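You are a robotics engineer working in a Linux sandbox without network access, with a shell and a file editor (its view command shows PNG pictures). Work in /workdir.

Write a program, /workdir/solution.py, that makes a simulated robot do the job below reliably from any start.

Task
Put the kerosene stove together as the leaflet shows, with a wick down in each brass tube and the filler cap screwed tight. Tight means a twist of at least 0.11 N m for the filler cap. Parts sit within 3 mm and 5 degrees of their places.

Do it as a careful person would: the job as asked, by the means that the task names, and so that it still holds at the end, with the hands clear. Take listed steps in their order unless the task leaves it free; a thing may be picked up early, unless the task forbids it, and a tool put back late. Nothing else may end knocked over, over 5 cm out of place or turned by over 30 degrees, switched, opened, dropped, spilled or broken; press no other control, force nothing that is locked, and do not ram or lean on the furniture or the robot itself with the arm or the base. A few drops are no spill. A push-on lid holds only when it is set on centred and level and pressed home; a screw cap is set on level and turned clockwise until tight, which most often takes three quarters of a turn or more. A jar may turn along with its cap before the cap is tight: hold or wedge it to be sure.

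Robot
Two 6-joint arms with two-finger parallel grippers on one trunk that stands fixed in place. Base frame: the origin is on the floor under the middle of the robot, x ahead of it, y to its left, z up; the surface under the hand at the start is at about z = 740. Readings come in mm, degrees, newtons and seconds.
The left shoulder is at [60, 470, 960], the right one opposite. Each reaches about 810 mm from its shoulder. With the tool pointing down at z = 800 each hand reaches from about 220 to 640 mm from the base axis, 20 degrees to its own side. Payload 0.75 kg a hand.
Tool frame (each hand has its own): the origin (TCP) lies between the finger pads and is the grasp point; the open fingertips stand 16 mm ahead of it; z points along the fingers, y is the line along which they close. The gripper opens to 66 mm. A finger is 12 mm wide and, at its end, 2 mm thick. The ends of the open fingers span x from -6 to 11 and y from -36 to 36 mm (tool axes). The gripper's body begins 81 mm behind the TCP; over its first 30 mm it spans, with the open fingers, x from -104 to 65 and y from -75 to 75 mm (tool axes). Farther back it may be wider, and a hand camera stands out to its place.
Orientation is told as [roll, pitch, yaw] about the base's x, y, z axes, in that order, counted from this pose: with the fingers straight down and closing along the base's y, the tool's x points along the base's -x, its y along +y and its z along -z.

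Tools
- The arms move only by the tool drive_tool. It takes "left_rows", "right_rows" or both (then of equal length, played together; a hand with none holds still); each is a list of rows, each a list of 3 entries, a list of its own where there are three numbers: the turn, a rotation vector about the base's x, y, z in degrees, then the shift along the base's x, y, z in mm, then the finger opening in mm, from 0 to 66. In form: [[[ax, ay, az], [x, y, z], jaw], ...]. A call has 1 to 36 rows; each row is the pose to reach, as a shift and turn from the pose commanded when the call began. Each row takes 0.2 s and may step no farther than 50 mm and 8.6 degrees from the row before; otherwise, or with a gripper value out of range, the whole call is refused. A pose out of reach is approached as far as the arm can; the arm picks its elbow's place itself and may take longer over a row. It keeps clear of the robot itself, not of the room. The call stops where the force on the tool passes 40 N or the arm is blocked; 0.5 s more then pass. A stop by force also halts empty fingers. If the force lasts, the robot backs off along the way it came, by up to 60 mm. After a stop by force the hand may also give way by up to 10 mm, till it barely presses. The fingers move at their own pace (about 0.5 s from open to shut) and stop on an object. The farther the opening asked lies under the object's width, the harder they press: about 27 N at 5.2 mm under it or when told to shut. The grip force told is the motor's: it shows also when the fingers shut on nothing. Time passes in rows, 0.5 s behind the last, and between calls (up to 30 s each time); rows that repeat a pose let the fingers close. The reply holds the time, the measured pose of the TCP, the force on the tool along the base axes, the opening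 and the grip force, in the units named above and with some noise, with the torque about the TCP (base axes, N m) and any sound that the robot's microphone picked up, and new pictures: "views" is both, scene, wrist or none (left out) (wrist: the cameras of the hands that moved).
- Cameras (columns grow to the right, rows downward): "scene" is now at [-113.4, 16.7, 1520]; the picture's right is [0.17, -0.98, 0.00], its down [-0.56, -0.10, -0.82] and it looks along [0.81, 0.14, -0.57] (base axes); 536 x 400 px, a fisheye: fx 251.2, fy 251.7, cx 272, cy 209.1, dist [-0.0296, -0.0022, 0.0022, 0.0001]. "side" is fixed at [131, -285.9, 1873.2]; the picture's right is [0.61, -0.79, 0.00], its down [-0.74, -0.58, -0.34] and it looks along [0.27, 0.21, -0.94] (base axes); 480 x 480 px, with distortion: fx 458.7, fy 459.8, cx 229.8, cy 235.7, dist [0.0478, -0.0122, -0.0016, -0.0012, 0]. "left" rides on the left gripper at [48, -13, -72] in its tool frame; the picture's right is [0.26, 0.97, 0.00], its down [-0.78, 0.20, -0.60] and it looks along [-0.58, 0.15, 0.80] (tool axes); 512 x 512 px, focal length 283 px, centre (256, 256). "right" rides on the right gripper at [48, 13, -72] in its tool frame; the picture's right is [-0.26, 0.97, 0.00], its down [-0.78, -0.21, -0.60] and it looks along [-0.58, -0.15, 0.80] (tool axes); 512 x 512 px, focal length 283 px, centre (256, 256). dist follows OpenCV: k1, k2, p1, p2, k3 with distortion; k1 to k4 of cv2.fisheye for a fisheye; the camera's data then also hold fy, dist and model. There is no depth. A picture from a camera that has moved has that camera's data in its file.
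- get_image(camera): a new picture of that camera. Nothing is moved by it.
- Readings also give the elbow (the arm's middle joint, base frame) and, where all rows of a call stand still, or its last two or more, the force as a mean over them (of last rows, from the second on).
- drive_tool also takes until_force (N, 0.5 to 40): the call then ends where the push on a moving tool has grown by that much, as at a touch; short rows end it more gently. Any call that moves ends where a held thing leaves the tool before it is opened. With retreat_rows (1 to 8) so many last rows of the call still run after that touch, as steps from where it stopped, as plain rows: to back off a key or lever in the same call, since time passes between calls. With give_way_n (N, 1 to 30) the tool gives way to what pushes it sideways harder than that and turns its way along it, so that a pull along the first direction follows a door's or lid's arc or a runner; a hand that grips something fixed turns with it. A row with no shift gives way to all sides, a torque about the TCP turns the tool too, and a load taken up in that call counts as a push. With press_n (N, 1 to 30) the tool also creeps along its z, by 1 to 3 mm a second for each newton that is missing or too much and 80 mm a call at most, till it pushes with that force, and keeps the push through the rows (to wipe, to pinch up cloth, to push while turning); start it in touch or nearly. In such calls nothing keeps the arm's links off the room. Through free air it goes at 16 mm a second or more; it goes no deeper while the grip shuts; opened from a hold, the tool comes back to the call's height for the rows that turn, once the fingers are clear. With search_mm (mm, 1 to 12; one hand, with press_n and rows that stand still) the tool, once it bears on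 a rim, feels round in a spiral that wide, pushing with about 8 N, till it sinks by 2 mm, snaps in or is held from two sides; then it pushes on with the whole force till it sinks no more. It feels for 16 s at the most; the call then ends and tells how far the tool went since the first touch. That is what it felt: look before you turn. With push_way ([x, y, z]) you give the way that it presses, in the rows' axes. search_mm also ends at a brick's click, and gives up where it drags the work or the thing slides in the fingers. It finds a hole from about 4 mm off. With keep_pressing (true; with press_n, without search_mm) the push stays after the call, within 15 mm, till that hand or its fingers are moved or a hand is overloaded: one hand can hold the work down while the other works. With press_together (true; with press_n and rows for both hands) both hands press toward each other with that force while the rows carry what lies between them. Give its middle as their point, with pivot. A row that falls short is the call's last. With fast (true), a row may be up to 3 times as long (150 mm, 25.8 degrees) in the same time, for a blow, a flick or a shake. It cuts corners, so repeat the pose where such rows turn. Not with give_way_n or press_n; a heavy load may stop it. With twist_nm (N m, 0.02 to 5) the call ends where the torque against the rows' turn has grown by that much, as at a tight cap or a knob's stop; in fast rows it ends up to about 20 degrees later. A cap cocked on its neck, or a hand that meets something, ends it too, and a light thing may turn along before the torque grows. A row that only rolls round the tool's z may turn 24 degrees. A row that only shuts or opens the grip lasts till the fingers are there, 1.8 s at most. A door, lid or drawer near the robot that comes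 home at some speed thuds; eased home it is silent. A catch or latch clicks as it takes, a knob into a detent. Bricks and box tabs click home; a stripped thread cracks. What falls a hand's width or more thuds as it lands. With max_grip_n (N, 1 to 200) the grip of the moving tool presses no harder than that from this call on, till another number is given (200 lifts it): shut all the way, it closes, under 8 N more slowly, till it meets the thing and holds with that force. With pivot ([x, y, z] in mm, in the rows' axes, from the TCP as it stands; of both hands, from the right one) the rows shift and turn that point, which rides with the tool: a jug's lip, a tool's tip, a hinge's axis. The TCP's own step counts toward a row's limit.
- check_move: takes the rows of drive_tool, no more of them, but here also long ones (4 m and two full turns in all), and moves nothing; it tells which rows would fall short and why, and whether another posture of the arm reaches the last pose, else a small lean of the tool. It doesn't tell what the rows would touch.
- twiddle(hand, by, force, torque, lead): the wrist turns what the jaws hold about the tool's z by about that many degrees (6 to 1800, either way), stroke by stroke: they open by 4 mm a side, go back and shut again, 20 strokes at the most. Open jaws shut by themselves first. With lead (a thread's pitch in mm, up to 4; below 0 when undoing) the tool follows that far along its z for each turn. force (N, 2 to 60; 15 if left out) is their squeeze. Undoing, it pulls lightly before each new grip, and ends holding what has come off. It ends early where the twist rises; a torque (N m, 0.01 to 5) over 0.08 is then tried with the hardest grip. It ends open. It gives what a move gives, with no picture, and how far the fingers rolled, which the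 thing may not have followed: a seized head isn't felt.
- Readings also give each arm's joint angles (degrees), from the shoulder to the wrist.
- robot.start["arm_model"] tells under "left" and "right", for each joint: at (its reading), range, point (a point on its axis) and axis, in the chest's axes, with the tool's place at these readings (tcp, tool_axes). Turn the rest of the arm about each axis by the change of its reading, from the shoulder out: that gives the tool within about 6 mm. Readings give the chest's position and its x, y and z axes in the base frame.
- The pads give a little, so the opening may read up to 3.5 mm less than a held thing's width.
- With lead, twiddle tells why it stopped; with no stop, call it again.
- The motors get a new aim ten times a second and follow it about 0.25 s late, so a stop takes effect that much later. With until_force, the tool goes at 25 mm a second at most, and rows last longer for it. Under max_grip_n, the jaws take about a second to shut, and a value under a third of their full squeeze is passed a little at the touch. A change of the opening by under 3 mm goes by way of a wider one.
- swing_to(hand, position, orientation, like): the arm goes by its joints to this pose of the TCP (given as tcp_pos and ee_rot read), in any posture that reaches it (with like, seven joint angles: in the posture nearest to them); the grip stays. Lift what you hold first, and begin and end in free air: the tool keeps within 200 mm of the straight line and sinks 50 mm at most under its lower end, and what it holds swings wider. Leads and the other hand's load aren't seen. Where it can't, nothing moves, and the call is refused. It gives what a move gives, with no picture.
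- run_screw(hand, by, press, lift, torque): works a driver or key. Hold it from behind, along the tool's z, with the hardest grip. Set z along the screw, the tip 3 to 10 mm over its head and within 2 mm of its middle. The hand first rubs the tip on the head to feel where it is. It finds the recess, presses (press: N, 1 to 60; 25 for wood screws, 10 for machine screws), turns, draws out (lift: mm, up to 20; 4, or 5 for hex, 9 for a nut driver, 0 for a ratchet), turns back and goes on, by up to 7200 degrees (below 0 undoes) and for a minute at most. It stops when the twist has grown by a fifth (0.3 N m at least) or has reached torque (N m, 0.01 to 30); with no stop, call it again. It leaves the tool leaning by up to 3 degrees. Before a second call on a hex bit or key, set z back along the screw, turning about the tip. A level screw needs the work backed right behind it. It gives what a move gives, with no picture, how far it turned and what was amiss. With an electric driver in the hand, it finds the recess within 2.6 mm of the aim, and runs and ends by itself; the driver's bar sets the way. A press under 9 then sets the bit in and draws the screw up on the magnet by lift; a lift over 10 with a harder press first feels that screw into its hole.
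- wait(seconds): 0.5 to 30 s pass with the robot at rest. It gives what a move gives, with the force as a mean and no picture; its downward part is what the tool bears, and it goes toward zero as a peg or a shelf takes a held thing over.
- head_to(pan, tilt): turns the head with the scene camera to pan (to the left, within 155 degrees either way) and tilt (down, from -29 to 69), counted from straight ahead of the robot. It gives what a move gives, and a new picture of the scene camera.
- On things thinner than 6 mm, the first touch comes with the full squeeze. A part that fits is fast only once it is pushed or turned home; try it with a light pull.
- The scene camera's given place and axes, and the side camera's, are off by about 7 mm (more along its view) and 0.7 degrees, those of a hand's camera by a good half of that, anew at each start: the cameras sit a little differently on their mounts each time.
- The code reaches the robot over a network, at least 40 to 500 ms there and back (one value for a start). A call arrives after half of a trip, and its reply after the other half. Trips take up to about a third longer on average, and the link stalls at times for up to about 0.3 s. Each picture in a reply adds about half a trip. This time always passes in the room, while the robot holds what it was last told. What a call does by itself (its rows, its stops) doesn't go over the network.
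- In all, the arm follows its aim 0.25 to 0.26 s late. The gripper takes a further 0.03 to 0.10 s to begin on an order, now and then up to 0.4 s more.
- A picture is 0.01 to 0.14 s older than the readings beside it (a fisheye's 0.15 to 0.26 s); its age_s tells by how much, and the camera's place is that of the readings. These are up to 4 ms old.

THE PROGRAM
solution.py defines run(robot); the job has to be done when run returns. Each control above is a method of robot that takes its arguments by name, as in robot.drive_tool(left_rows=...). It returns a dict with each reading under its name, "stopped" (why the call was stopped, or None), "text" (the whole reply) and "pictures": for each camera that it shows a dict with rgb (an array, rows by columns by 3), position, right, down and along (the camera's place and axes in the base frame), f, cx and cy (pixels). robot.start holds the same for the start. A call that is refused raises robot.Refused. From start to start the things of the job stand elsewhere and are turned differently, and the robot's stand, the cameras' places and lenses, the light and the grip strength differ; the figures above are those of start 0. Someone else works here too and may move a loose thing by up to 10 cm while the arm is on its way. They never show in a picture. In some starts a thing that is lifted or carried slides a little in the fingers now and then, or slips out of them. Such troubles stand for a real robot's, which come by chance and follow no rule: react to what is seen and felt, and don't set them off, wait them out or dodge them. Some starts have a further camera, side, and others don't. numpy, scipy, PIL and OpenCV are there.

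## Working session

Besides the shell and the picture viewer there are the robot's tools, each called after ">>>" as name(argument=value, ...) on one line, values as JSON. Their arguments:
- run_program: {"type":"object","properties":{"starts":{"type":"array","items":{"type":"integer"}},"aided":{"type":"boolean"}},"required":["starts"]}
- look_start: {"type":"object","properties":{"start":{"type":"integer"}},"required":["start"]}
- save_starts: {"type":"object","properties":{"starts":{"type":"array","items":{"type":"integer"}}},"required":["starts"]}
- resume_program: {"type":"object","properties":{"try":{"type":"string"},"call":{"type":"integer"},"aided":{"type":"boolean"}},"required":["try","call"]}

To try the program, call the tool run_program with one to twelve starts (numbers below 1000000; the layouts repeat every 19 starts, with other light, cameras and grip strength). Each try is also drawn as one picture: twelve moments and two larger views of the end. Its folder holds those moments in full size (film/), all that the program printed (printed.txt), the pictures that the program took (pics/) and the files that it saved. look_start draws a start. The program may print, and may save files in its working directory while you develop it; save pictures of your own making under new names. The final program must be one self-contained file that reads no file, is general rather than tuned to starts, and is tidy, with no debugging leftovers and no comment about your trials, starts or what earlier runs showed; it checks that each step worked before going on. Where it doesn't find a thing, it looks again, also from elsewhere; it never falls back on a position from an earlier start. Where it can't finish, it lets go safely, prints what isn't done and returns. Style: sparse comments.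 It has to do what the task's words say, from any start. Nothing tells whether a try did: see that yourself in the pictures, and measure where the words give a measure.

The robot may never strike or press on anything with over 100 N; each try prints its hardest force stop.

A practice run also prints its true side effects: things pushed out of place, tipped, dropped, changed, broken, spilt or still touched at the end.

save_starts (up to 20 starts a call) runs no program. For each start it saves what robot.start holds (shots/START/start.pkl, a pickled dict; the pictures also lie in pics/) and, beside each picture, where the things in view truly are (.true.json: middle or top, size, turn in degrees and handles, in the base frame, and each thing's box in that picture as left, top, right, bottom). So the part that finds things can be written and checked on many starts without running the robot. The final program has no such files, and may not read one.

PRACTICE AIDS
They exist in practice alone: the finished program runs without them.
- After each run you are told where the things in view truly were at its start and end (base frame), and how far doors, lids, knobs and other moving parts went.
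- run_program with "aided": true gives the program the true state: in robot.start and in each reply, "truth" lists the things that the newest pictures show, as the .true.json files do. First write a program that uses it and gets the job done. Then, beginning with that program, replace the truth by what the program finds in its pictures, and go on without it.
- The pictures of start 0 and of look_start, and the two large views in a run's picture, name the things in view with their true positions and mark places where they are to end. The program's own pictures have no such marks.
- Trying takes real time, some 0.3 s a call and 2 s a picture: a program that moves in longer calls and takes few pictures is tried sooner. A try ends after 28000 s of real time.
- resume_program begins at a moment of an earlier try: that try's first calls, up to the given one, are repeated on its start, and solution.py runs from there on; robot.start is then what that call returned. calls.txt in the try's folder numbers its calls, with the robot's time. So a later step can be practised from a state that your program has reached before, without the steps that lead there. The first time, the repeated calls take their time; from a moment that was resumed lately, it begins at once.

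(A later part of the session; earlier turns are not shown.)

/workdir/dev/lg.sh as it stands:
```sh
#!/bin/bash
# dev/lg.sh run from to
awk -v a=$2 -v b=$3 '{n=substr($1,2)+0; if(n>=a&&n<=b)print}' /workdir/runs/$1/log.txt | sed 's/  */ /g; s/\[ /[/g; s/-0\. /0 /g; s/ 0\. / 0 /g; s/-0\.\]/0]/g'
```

```bash
cd /workdir; dev/lg.sh 022_start0 136 190 | grep -v "see \(heat\|pan\|wide\|narrow\)" | cut -c1-200 | head -40; ls runs/022_start0/v01[5-9]*; dev/lg.sh 022_start6 149 200 | cut -c1-200 | head -50
```

```text
[136] see tank ok 0.66/0 n334 [0. 0 0.1 0.1 0.1 0 ]
[137] see tank ok 0.62/2 n194 [0 0 0. -0.2 -0.5 -0.3]
[137] see filler cap ok 0.71/0 n33 [0.1 -0.1 0 0. 0.1 -0.2]
[137] see filler cap ok 0.83/0 n12 [-0.1 0.1 0 -0.1 -0.2 0.2]
[137] = gauge op 28.3 F[-3.7 -3.1 10. ] pad [0 0.6 10.7] tilt 25.1 lean 0.1 [386.5 -158.2 806. ] true [392.0, -159.0, 813.0] y124.0 t0 z[805.0, 821.0]
[138] jaw 40 op 40.3 grip 0 F[-0.9 -1. 0.5] T[2. -1. 1.]
[140] see tank ok 0.58/0 n398 [0. 0 0 0.1 0.1 0 ]
[140] see filler cap ok 0.56/0 n50 [1.6 -0.4 0 0.1 0.4 1.7]
[140] = check_seat true [392.0, -159.0, 813.0] y124.0 t0 z[805.0, 821.0]
[140] TAKE wick <0.44 right t25 a350>
[143] see wick block ok 0.75/0 n100 [0.1 0 -0.1 -0.4 0.4 -0.7]
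[145] see wick block ok 0.64/1 n163 [-0.1 -0.1 0 0.1 -0.3 -0.5]
[149] see wick block ok 0.64/0 n136 [0 0 0.1 0 -0.1 0.1]
[151] jaw 0 op 8.3 grip 27 F[1. 0.6 -0.3] T[-8. 3. 2.]
[152] SET_IN right [-29.2 16.8 72. ] 220
[154] see tank ok 0.70/0 n85 [0. 0 0 -0.1 0.6 -0.2]
[156] = watch [-66.9 118.3 86. ] t35 y-108
[157] see tank ok 0.64/1 n414 [0. -0.1 0 -0.1 0.1 0.3]
[158] see tank ok 0.82/1 n174 [0 -0.1 0 -0.1 0 -0.6]
[158] see wick NO 0.37/5 n26 [0.1 1.7 0 -8.9 1.9 -4.8]
[158] see wick ok 0.86/0 n23 [0.3 0.5 0 0.2 -0.3 1.2]
[158] = gauge op 8.3 F[0.8 0.2 1.5] pad [0.6 0.4 48.1] tilt 25.9 lean 0.8 [506.3 -156.2 869.4] true [512.0, -157.0, 897.0] y-131.0 t0 z[869.0, 925.0]
[161] see tank ok 0.63/0 n408 [0 0 0 0 0 0.]
[162] see tank ok 0.79/1 n178 [-0.1 0 0 -0.2 0.1 0.1]
[162] see wick ok 0.44/4 n16 [1.1 5.3 0 -9.4 2.1 9.2]
[162] see wick NO 0.36/1 n21 [-0.2 0.3 0 0.3 0.7 0.5]
[162] = gauge op 8.3 F[3.1 2.6 0 ] pad [6.3 -1. 39.7] tilt 31.2 lean 5.2 [500.9 -162.6 860.7] true [514.0, -157.0, 879.0] y-131.0 t1 z[851.0, 907.0]
[172] EXP wick right t33 d560 1 0 k5 (0.9 -0.4 z7.9 F 2 1 1)(-2.7 -0.4 z5.6 F 1 0 9)(-7.5 -0.5 z5.1 F 5 -1 14) W(-7.6 -0.4 z5.2 F -1 -0 12) W(-7.8 -0.4 z5.2 F -0 -1 12) W(-7.8 -0.5 z5.2 F 1 1 12) W(-7
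[176] see tank ok 0.63/0 n404 [0 0 0.1 -0.2 0 0 ]
[177] see tank ok 0.77/1 n144 [-0.1 -0.1 -0.1 0.4 0.2 -0.3]
[177] see wick ok 0.87/1 n22 [-0.2 4.2 0 -0.2 -0.1 -3. ]
[177] see wick NO 0.32/2 n20 [-1. -2.6 0 3.8 -1.4 -4.1]
[177] = gauge op 8.3 F[-3.5 -2. 0.2] pad [3.4 -1. 43.1] tilt 35.3 lean 4.4 [508. -158.3 849.6] true [518.0, -156.0, 872.0] y-130.0 t3 z[843.0, 900.0]
[188] EXP wick right t38 d557 0 0 k5 (0.2 -0.1 z7.0 F 1 1 1)(-2.6 0.0 z4.3 F 2 0 6)(-7.6 0.3 z4.0 F 5 -1 13) W(-8.0 0.2 z4.0 F 1 1 13) W(-7.9 0.4 z4.0 F -0 -1 11) W(-8.0 0.3 z4.0 F -1 0 12) W(-7.6 0.3
[190] see tank ok 0.64/0 n405 [0 0 0.1 0.1 0.1 0 ]
runs/022_start0/v0154.jpg
runs/022_start0/v0157.jpg
runs/022_start0/v0158.jpg
runs/022_start0/v0161.jpg
runs/022_start0/v0162.jpg
runs/022_start0/v0176.jpg
runs/022_start0/v0177.jpg
runs/022_start0/v0190.jpg
runs/022_start0/v0191.jpg
[149] EXP filler cap right t4 d447 1 0 k2 (1.3 0.3 z6.9 F 2 0 0)(0.9 0.4 z-2.0 F -0 -1 7)(0.4 0.3 z-2.1 F 4 -1 10) W(1.2 0.2 z-4.6 F 2 1 8) W(1.2 0.1 z-5.3 F 2 0 5) tank [501.5 -172.5]
[150] see tank ok 0.68/0 n208 [0. 0 0 0.2 -0.1 0 ]
[151] see tank ok 0.78/0 n125 [0. 0 0 -0.2 0.1 0.1]
[151] see filler cap ok 0.80/2 n20 [-0.6 -0.1 0 -0.3 -2.5 5.6]
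[151] see filler cap ok 0.74/1 n35 [-1.7 0.3 0 -0.2 -0.7 -0.5]
[151] = gauge op 28.3 F[-1.3 -1.2 5. ] pad [0.8 5.3 11.9] tilt 2.5 lean 1.8 [416.8 -218.1 811.8] true [415.0, -223.0, 819.0] y163.0 t0 z[811.0, 827.0]
[152] jaw 40 op 40.4 grip 0 F[-0.5 0.4 1.1] T[-5. 0 0.]
[154] TRUTH moved filler cap [415. -223. 819.] [388. -249. 748.] 163.0 88.0 180
[154] see tank ok 0.61/0 n336 [0. 0 0 0.1 0 0 ]
[154] see filler cap ok 0.45/5 n54 [0.4 1.6 0 3.2 -0.2 -6.7]
[158] see tank ok 0.68/1 n418 [0 0 -0.1 0.8 0.3 -0.1]
[158] see filler cap NO 0.31/7 n53 [0.6 2.6 0 4. -0.5 -6.8]
[160] see tank ok 0.63/2 n377 [0 0 -0.1 0 1. 0.1]
[160] see filler cap NO 0.21/1 n54 [-0.3 -0.2 0 -1.3 1.7 -0.2]
[162] see tank ok 0.61/1 n370 [-0.1 0 0 0.5 -1.1 -0.1]
[162] see filler cap ok 0.43/7 n54 [3.2 1.1 0 2.1 -3.1 -6.8]
[162] TROUBLE in check_seat the filler cap does not sit in its place
[162] RECOVER
[163] TAKE filler cap <0.23 right t0 a190>
[165] see tank ok 0.66/1 n464 [0.1 -0.1 -0.1 0.7 0.5 0.2]
[167] see tank ok 0.62/1 n297 [0 0.1 0 -0.1 0 -0.6]
[171] see tank ok 0.55/2 n262 [0 0.1 0.1 -0.4 -0.2 -0.2]
[173] jaw 0 op 21.6 grip 32 F[-0.3 -1.4 3.6] T[15. 32. 19.]
[173] TROUBLE in take the fingers missed the filler cap
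[173] RECOVER
[174] jaw 33.6 op 34.0 grip 0 F[-1.6 -2.1 0.5] T[2. -3. -2.]
[175] TAKE filler cap <0.23 right t0 a190>
[177] see tank ok 0.66/4 n462 [-0.2 -0.1 -0.4 0.9 -1. 0.2]
[179] see tank ok 0.61/4 n296 [0. 0.1 -0.2 -0.2 -0.8 -0.3]
[182] see tank ok 0.54/2 n261 [0. 0.1 0 0 -0.4 -0.1]
[184] jaw 0 op 21.8 grip 32 F[-2.2 -2.7 -0.4] T[10. 9. 5.]
[184] TROUBLE in take the fingers missed the filler cap
[184] RECOVER
[185] jaw 33.8 op 33.6 grip 0 F[-1.8 -1.6 0.4] T[0. -3. -1.]
[186] TAKE filler cap <0.23 right t0 a190>
[188] see tank ok 0.64/7 n453 [-0.2 -0.1 -0.5 1.2 -1.4 0 ]
[190] see tank ok 0.58/7 n294 [0.1 0.1 -0.2 0.1 -1.3 -0.2]
[193] see tank ok 0.54/2 n265 [0.1 0.1 -0.1 -0.1 -0.2 0 ]
[194] jaw 0 op 21.5 grip 32 F[-0.3 -1. 2.7] T[23. 16. 35.]
[194] TROUBLE in take the fingers missed the filler cap
[194] RECOVER
[195] jaw 33.5 op 33.6 grip 0 F[-1.4 -1.1 1.1] T[-1. -5. 3.]
[196] TAKE filler cap <0.22 right t0 a190>
[198] see tank ok 0.63/8 n458 [-0.3 -0.1 -0.5 0.9 -1.9 -0.1]
[200] see tank ok 0.56/7 n294 [0.1 0.1 -0.1 0.3 -1.5 -0.1]
```

```bash
cd /workdir; python3 - <<'E'
import cv2,numpy as np
def L(r,n): return cv2.resize(cv2.imread(f'runs/{r}/v{n:04d}.jpg'),(640,640),interpolation=cv2.INTER_AREA)
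a=[L('022_start0',157),L('022_start0',161),L('022_start0',162)]
b=[L('022_start6',150),L('022_start6',154),L('022_start6',162)]
cv2.imwrite('tmp/m.png',np.vstack([np.hstack(a),np.hstack(b)]))
E
```

```text
(no output)
```

View /workdir/tmp/m.png

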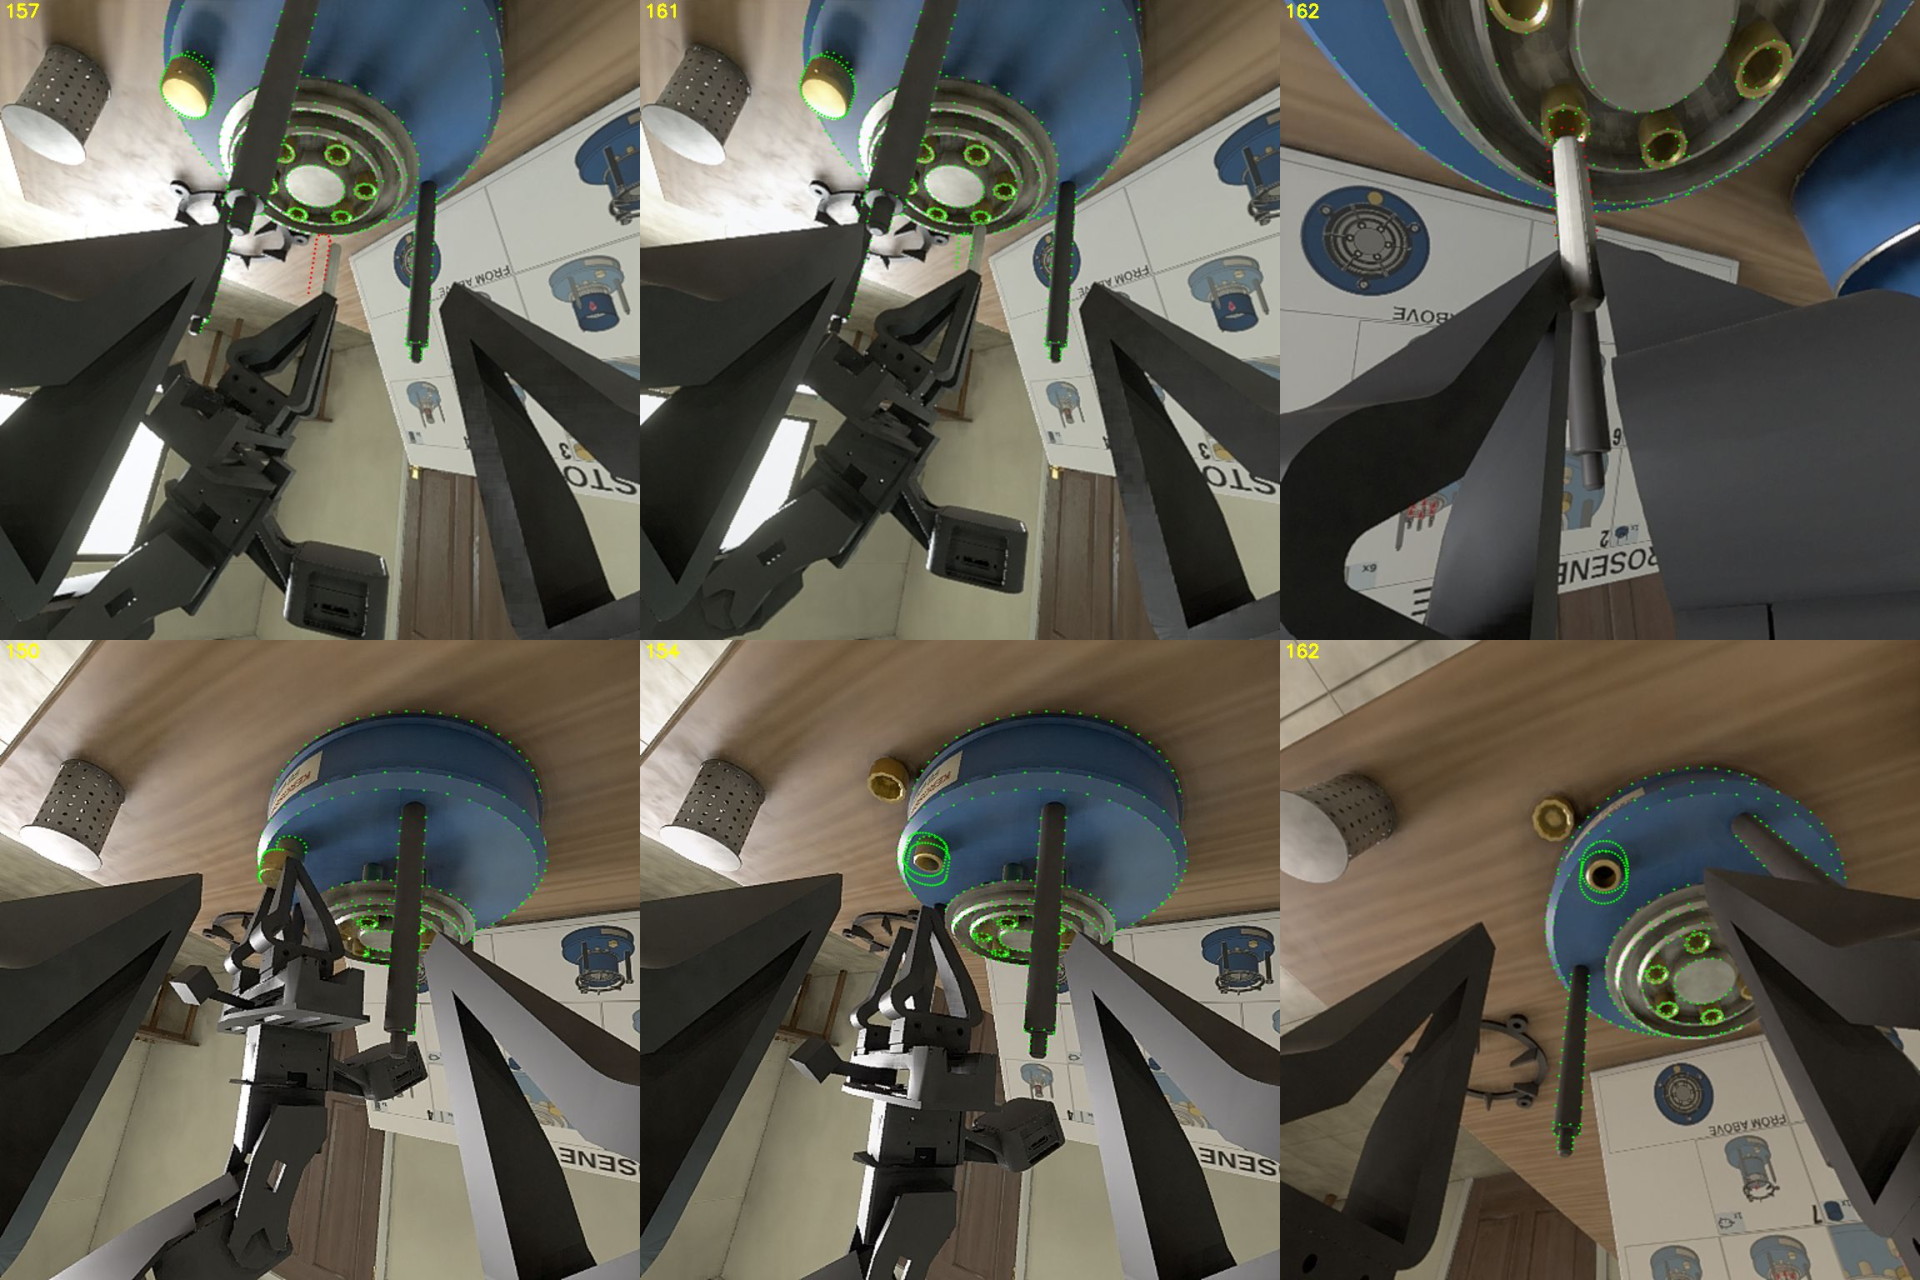

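```bash
cd /workdir; for s in 3 6; do echo == $s; grep -v "  see\|jaw" runs/022_start$s/log.txt | sed -n '16,60p' | cut -c1-190 | sed 's/  */ /g' | head -32; done; grep -H "left the tool\|TRUTH moved\|slipped" runs/01[6-9]*/log.txt runs/02[12]*/log.txt | cut -c1-170 | sed 's/  */ /g' | head -60
```

```text
== 3
[24] CALIBRATE right
[31] = calibrate_mount True [-0. 0.2 -0.1 1.8 -2.6 2.9]
[33] CALIBRATE left
[40] = calibrate_mount True [-0.2 0.1 -0.2 -0.8 3.4 7.5]
[42] TAKE filler cap <0.63 left t0 a320>
[58] SET_ASIDE left [300. -25. 740.]
[61] = watch [-207.8 -96.3 169.2] t35 y102
[63] = gauge op 29.0 F[-1.2 3.5 0.9] pad [-0.6 0.1 11.4] tilt 0.4 lean 0.2 [297.6 -25.2 777.6] true [297.0, -29.0, 787.0] y22.0 t1 z[778.0, 795.0]
[70] = gauge op 29.0 F[ 2.9 -4.8 -1.7] pad [-0.5 -0. 11.4] tilt 0.5 lean 0.6 [298.7 -22. 743.8] true [298.0, -26.0, 752.0] y23.0 t1 z[744.0, 761.0]
[76] = gauge op 29.0 F[ 0.3 -1. -0.1] pad [-0.5 -0. 11.4] tilt 0.6 lean 0.2 [299.9 -25.6 740.6] true [300.0, -30.0, 749.0] y23.0 t1 z[741.0, 757.0]
[78] TAKE filler cap <0.23 right t0 a90>
[92] SET_IN right [91.2 0. 65. ] 90
[96] = watch [-69.9 126.9 115.7] t35 y-74
[98] = gauge op 28.7 F[-1.4 -1.6 0.9] pad [-0.2 1.1 12.7] tilt 0.8 lean 0.7 [ 451.5 -103.3 848.6] true [453.0, -106.0, 856.0] y-34.0 t0 z[848.0, 864.0]
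[104] = gauge op 28.7 F[-2.5 -3. -0.8] pad [-0.2 0.9 12.7] tilt 0.9 lean 0.5 [ 453.8 -100.3 820.8] true [455.0, -103.0, 828.0] y-34.0 t1 z[820.0, 837.0]
[110] EXP filler cap right t1 d541 1 0 k0 (0.5 -0.2 z7.4 F -1 -0 -2)(0.3 -0.4 z-1.8 F 2 0 1)(-0.0 0.5 z-6.0 F 2 0 5) tank [543.6 -97.3]
[115] = gauge op 28.4 F[-4.4 -3.4 -0.8] pad [-0.2 1. 12.8] tilt 1.3 lean 0.5 [ 451.9 -101.7 820.9] true [453.0, -105.0, 828.0] y-35.0 t1 z[820.0, 837.0]
[122] EXP filler cap right t2 d539 0 0 k0 (1.0 -0.4 z7.4 F 1 0 -1)(-0.0 -0.2 z-1.5 F 2 -0 -0)(0.0 0.4 z-6.2 F 3 1 5) tank [542.3 -98.2]
[126] = gauge op 28.5 F[ 4.2 3.6 -1.5] pad [-0.2 0.9 13. ] tilt 1.7 lean 0.5 [ 450.3 -102.9 819.5] true [451.0, -106.0, 827.0] y-36.0 t1 z[818.0, 835.0]
[131] EXP filler cap right t2 d539 -1 0 k2 (-1.3 -0.1 z6.6 F -5 1 -1)(-1.5 0.6 z-1.2 F 1 0 1)(-2.2 1.5 z-2.6 F 5 1 5) W(-1.7 2.0 z-3.8 F 3 0 4) W(-1.2 1.4 z-5.9 F 1 1 2) tank [541. -98.7]
[137] = gauge op 28.2 F[ 4.3 4.7 -1.6] pad [-0.2 0.8 13. ] tilt 8.5 lean 6.6 [ 448.3 -103. 820.2] true [450.0, -106.0, 828.0] y-39.0 t7 z[818.0, 839.0]
[142] EXP filler cap right t9 d536 2 0 k0 (2.2 -0.0 z6.9 F 3 0 -1)(1.0 -0.3 z-1.7 F -1 0 1)(0.3 0.6 z-7.0 F -2 0 3) tank [541. -98.8]
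[148] = gauge op 28.2 F[ 3.1 3.8 -10.2] pad [-0.2 0.8 13.3] tilt 9.9 lean 1.9 [ 447.2 -105.2 812.2] true [448.0, -108.0, 820.0] y-40.0 t2 z[812.0, 829.0]
[160] EXP filler cap right t10 d545 0 1.5 k5 (-1.4 1.5 z7.8 F 0 1 -0)(-0.4 1.2 z-1.3 F 1 -0 1)(-2.7 1.5 z-1.7 F 2 0 5) W(-2.4 1.8 z-2.1 F 1 1 6) W(-1.9 2.0 z-2.0 F 2 -1 4) W(-2.7 2.3 z-2.3 F
[164] = gauge op 28.2 F[-0.8 0.1 0.6] pad [-0.1 0.3 13.5] tilt 17.2 lean 7.4 [ 456.9 -108.9 819.9] true [459.0, -112.0, 828.0] y-39.0 t8 z[817.0, 839.0]
[171] EXP filler cap right t17 d534 0 -1.5 k0 (-1.8 -2.4 z8.7 F -1 0 -3)(-0.2 -0.3 z-3.0 F -1 0 2)(-0.2 0.2 z-7.1 F 2 1 6) tank [539.2 -98.9]
[177] = gauge op 28.2 F[ 0.5 0.8 -0.5] pad [-0.2 0.2 13.9] tilt 17.2 lean 0.9 [ 449.2 -102.5 827.4] true [449.0, -106.0, 835.0] y-40.0 t1 z[827.0, 844.0]
[184] EXP filler cap right t17 d533 1 0 k0 (-1.5 -0.4 z12.8 F -5 0 -1)(1.3 0.4 z-1.7 F 2 -0 0)(-0.0 0.7 z-6.6 F -1 1 4) tank [537.5 -99.3]
[186] = gauge op 28.2 F[1. 0.1 3.5] pad [-0.2 0.2 14. ] tilt 17.1 lean 0.4 [ 446.6 -105.8 805.5] true [447.0, -109.0, 813.0] y-40.0 t0 z[805.0, 821.0]
[189] = check_seat true [447.0, -109.0, 813.0] y-40.0 t0 z[805.0, 821.0]
[189] TAKE wick <0.85 right t35 a180>
[207] SET_IN right [-29.2 -16.9 72. ] 30
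== 6
[24] CALIBRATE right
[31] = calibrate_mount True [-0.4 -0.2 -0.1 1.7 -1.7 -8.3]
[33] CALIBRATE left
[40] = calibrate_mount True [ 0.3 0. -0.2 0.6 -3.8 -2.2]
[42] TAKE filler cap <0.57 left t0 a320>
[46] TRUTH moved heat shield [539. 111. 786.] [580. 181. 786.] -28.0 -25.0 0
[56] SET_ASIDE left [300. 0. 740.]
[58] = watch [-202.4 -99. 168.8] t35 y92
[60] = gauge op 28.4 F[ 0.4 -1.3 0.7] pad [ 1.2 -1. 13.3] tilt 0.0 lean 0.2 [299.6 -0.6 773.9] true [300.0, -5.0, 782.0] y-164.0 t0 z[773.0, 790.0]
[63] = gauge op 28.4 F[-0.3 0. 0.3] pad [ 1.1 -0.9 13.6] tilt 0.3 lean 0.2 [299.8 0.9 748.5] true [300.0, -3.0, 757.0] y-164.0 t0 z[748.0, 765.0]
[72] = gauge op 28.4 F[-3. 4.3 2. ] pad [ 1.1 -0.9 13.8] tilt 0.3 lean 0.2 [300. 0.1 739.8] true [300.0, -4.0, 748.0] y-164.0 t0 z[740.0, 756.0]
[74] TAKE filler cap <0.20 right t0 a80>
[88] SET_IN right [91.2 0. 65. ] 100
[93] = watch [-112.5 88.9 113.6] t35 y-74
[95] = gauge op 28.3 F[0.4 0.7 0.3] pad [ 0.6 5. 12.7] tilt 1.3 lean 0.7 [ 433.5 -207.5 849.2] true [433.0, -213.0, 857.0] y164.0 t0 z[849.0, 865.0]
[98] = gauge op 28.3 F[-1.6 -1.1 0. ] pad [ 0.6 5. 12.5] tilt 1.6 lean 0.7 [ 434.3 -205.7 818.1] true [433.0, -211.0, 825.0] y164.0 t0 z[817.0, 833.0]
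[100] EXP filler cap right t2 d468 1 0 k0 (1.0 -0.0 z6.1 F 2 -0 0)(-0.3 -0.4 z-4.5 F -1 1 -0)(-0.2 0.1 z-5.7 F 3 -0 6) tank [ 515.8 -162.7]
[103] = gauge op 28.3 F[ 1.7 0.5 -2. ] pad [ 0.6 5. 12.6] tilt 1.7 lean 0.1 [ 435.2 -204.5 819.3] true [434.0, -210.0, 826.0] y163.0 t1 z[818.0, 835.0]
[108] EXP filler cap right t2 d464 0 0 k0 (0.0 0.3 z7.4 F -2 -0 -1)(-0.3 0.2 z-1.6 F 1 0 2)(-0.2 0.2 z-5.7 F 3 0 8) tank [ 513.2 -164.4]
[111] = gauge op 28.3 F[ 1.2 0.8 -2.8] pad [ 0.6 4.9 12.8] tilt 1.8 lean 0.1 [ 432.5 -206.9 819. ] true [431.0, -212.0, 826.0] y163.0 t1 z[818.0, 834.0]
[115] EXP filler cap right t2 d461 -1 0 k0 (-1.3 -0.2 z7.4 F -4 1 -1)(-0.7 -0.3 z-1.3 F 2 -1 2)(-0.5 0.2 z-6.1 F 3 -1 6) tank [ 510.4 -166.4]
[118] = gauge op 28.3 F[ 0.6 0. -1.9] pad [ 0.6 4.9 12.8] tilt 1.8 lean 0.1 [ 429.5 -208.8 820.1] true [428.0, -214.0, 827.0] y163.0 t1 z[819.0, 836.0]
[121] EXP filler cap right t2 d457 2 0 k0 (2.2 -0.3 z6.6 F -5 -1 -2)(0.6 -0.1 z-2.1 F -0 -0 2)(-0.1 0.1 z-5.5 F 1 -1 5) tank [ 507.4 -168.2]
[125] = gauge op 28.3 F[-1.8 -0.3 0. ] pad [ 0.6 4.9 12.8] tilt 1.9 lean 0.1 [ 427.3 -210.8 820. ] true [426.0, -216.0, 827.0] y163.0 t1 z[819.0, 835.0]
[129] EXP filler cap right t2 d453 0 1.5 k0 (-0.1 1.2 z6.5 F -4 1 -2)(-0.1 1.0 z-1.6 F 1 -1 2)(0.0 0.4 z-5.7 F 3 -1 4) tank [ 504.3 -170.2]
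[132] = gauge op 28.3 F[ 1.7 1. -1.8] pad [ 0.6 4.8 13. ] tilt 2.0 lean 0.2 [ 423.7 -214. 819.8] true [422.0, -219.0, 827.0] y163.0 t1 z[819.0, 835.0]
[140] EXP filler cap right t2 d451 0 -1.5 k1 (0.3 -1.6 z6.8 F -1 -1 -2)(-1.2 -1.0 z-1.0 F 2 1 3)(-2.2 0.5 z-3.2 F 2 1 7) W(-1.5 0.1 z-5.2 F -0 1 7) tank [ 501.7 -172.4]
[143] = gauge op 28.3 F[-0.8 -0.7 -2.1] pad [ 0.3 2.7 16.8] tilt 4.7 lean 6.7 [ 423.7 -214.3 816.1] true [418.0, -222.0, 828.0] y163.0 t7 z[817.0, 838.0]
[149] EXP filler cap right t4 d447 1 0 k2 (1.3 0.3 z6.9 F 2 0 0)(0.9 0.4 z-2.0 F -0 -1 7)(0.4 0.3 z-2.1 F 4 -1 10) W(1.2 0.2 z-4.6 F 2 1 8) W(1.2 0.1 z-5.3 F 2 0 5) tank [ 501.5 -172.5]
[151] = gauge op 28.3 F[-1.3 -1.2 5. ] pad [ 0.8 5.3 11.9] tilt 2.5 lean 1.8 [ 416.8 -218.1 811.8] true [415.0, -223.0, 819.0] y163.0 t0 z[811.0, 827.0]
[154] TRUTH moved filler cap [ 415. -223. 819.] [ 388. -249. 748.] 163.0 88.0 180
[162] TROUBLE in check_seat the filler cap does not sit in its place
runs/018_start14/log.txt:[450] TRUTH moved heat shield [499. 187. 786.] [570. 246. 786.] -88.0 -88.0 0
runs/018_start17/log.txt:[59] TRUTH moved stove tank [497. -62. 841.] [465. -91. 841.] 91.0 71.0 0
runs/018_start17/log.txt:[108] TRUTH moved stove tank [465. -91. 841.] [ 437. -122. 841.] 71.0 54.0 0
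runs/018_start17/log.txt:[108] TRUTH moved filler cap [ 552. -120. 813.] [ 511. -176. 813.] -143.0 -160.0 0
runs/019_start12/log.txt:[55] stopped: stopped in row 18 (left hand): the held thing left the tool; the commanded pose is now the measured one
runs/019_start12/log.txt:[55] TROUBLE in set_in the left arm was stopped: stopped in row 18 (left hand): the held thing left the tool; the commanded pose is now the measu
runs/019_start12/log.txt:[59] TRUTH moved filler cap [274. 185. 793.] [293. 163. 748.] 153.0 172.0 0
runs/019_start18/log.txt:[338] TRUTH moved stove tank [572. -25. 841.] [558. -9. 841.] -89.0 -97.0 0
runs/019_start18/log.txt:[338] TRUTH moved filler cap [480. -28. 807.] [466. 3. 807.] 44.0 35.0 0
runs/019_start18/log.txt:[705] TRUTH moved stove tank [554. -2. 841.] [512. -48. 841.] -98.0 -101.0 0
runs/019_start18/log.txt:[705] TRUTH moved narrow pierced sleeve [553. -1. 868.] [512. -47. 868.] 120.0 117.0 0
runs/019_start18/log.txt:[705] TRUTH moved wide pierced sleeve [554. -2. 870.] [513. -48. 870.] -56.0 -60.0 0
runs/019_start18/log.txt:[705] TRUTH moved heat shield [553. -2. 878.] [512. -47. 878.] -135.0 -138.0 0
runs/019_start18/log.txt:[705] TRUTH moved filler cap [462. 11. 807.] [422. -30. 807.] 35.0 32.0 0
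runs/019_start21/log.txt:[494] TRUTH moved wide pierced sleeve [ 303. -100. 778.] [294. -11. 778.] -159.0 -159.0 0
runs/019_start23/log.txt:[125] TRUTH moved stove tank [524. -48. 841.] [479. 1. 841.] 165.0 166.0 0
runs/019_start23/log.txt:[125] TRUTH moved filler cap [548. 41. 813.] [502. 91. 813.] 17.0 18.0 0
runs/019_start26/log.txt:[45] TRUTH moved filler cap [ 368. -210. 748.] [ 334. -269. 748.] 116.0 100.0 0
runs/019_start26/log.txt:[210] TRUTH moved stove tank [541. -95. 841.] [503. -49. 841.] -84.0 -101.0 0
runs/019_start26/log.txt:[210] TRUTH moved filler cap [ 449. -105. 807.] [413. -31. 807.] 67.0 49.0 0
runs/019_start6/log.txt:[53] stopped: stopped in row 7 (left hand): the held thing left the tool; the commanded pose is now the measured one
runs/019_start6/log.txt:[53] TROUBLE in take the left arm was stopped: stopped in row 7 (left hand): the held thing left the tool; the commanded pose is now the measured 
runs/019_start6/log.txt:[57] TRUTH moved filler cap [405. 186. 748.] [413. 203. 748.] -143.0 -139.0 0
runs/021_start3/log.txt:[31] TRUTH moved stove tank [545. -99. 841.] [ 565. -190. 841.] -86.0 -86.0 0
runs/022_start0/log.txt:[329] TRUTH moved stove tank [ 479. -156. 841.] [ 467. -183. 841.] -86.0 -77.0 0
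runs/022_start0/log.txt:[329] TRUTH moved filler cap [ 387. -163. 813.] [ 377. -205. 813.] 119.0 128.0 0
runs/022_start1/log.txt:[120] TRUTH moved stove tank [ 486. -103. 848.] [454. -54. 841.] -179.0 -167.0 0
runs/022_start1/log.txt:[120] TRUTH moved filler cap [483. -9. 827.] [433. 35. 813.] 65.0 69.0 0
runs/022_start2/log.txt:[124] stopped: stopped in row 12 (left hand): the held thing left the tool; the commanded pose is now the measured one
runs/022_start2/log.txt:[124] TROUBLE in find the left arm was stopped: stopped in row 12 (left hand): the held thing left the tool; the commanded pose is now the measure
runs/022_start2/log.txt:[128] TRUTH moved stove tank [494. -11. 845.] [480. 42. 841.] 177.0 -176.0 0
runs/022_start2/log.txt:[128] TRUTH moved filler cap [498. 82. 820.] [473. 134. 813.] 91.0 97.0 0
runs/022_start26/log.txt:[45] TRUTH moved filler cap [ 368. -210. 748.] [ 339. -134. 748.] 116.0 133.0 0
runs/022_start26/log.txt:[111] TRUTH moved stove tank [541. -96. 844.] [ 492. -127. 887.] -83.0 -76.0 62
runs/022_start26/log.txt:[116] TRUTH moved stove tank [ 492. -127. 887.] [ 501. -146. 885.] -76.0 -79.0 65
runs/022_start5/log.txt:[92] stopped: stopped in row 17 (right hand): the held thing left the tool; the commanded pose is now the measured one
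runs/022_start5/log.txt:[96] TRUTH moved stove tank [463. -80. 845.] [440. -74. 874.] -89.0 -88.0 20
runs/022_start6/log.txt:[46] TRUTH moved heat shield [539. 111. 786.] [580. 181. 786.] -28.0 -25.0 0
runs/022_start6/log.txt:[154] TRUTH moved filler cap [ 415. -223. 819.] [ 388. -249. 748.] 163.0 88.0 180
runs/022_start8/log.txt:[85] stopped: stopped in row 23 (right hand): the held thing left the tool; the commanded pose is now the measured one
runs/022_start8/log.txt:[90] TRUTH moved stove tank [479. -27. 844.] [306. -23. 841.] -87.0 -77.0 0
runs/022_start8/log.txt:[90] TRUTH moved narrow pierced sleeve [ 286. -147. 776.] [ 279. -212. 776.] 13.0 -6.0 0
runs/022_start8/log.txt:[97] TROUBLE in gauge the filler cap has slipped
runs/022_start9/log.txt:[88] TRUTH moved stove tank [497. -89. 845.] [448. 50. 890.] -176.0 -134.0 27
runs/022_start9/log.txt:[88] TRUTH moved narrow pierced sleeve [317. 1. 776.] [298. 12. 776.] -74.0 -66.0 0
runs/022_start9/log.txt:[93] TRUTH moved stove tank [448. 50. 890.] [428. 79. 887.] -134.0 -130.0 25
runs/022_start9/log.txt:[93] TRUTH moved wick block [421. 143. 753.] [399. 174. 753.] -93.0 -92.0 0
runs/022_start9/log.txt:[98] TRUTH moved stove tank [428. 79. 887.] [400. 111. 873.] -130.0 -108.0 19
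runs/022_start9/log.txt:[98] TRUTH moved wick block [399. 174. 753.] [344. 235. 753.] -92.0 -86.0 0
runs/022_start9/log.txt:[99] stopped: stopped in row 4 (left hand): the held thing left the tool; the commanded pose is now the measured one
runs/022_start9/log.txt:[99] TROUBLE in find the left arm was stopped: stopped in row 4 (left hand): the held thing left the tool; the commanded pose is now the measured 
runs/022_start9/log.txt:[104] TRUTH moved stove tank [400. 111. 873.] [414. 55. 841.] -108.0 -96.0 0
runs/022_start9/log.txt:[104] TRUTH moved narrow pierced sleeve [293. 13. 776.] [285. 2. 776.] -64.0 -79.0 0
runs/022_start9/log.txt:[104] TRUTH moved filler cap [309. 143. 866.] [323. 64. 813.] -100.0 -76.0 0
```

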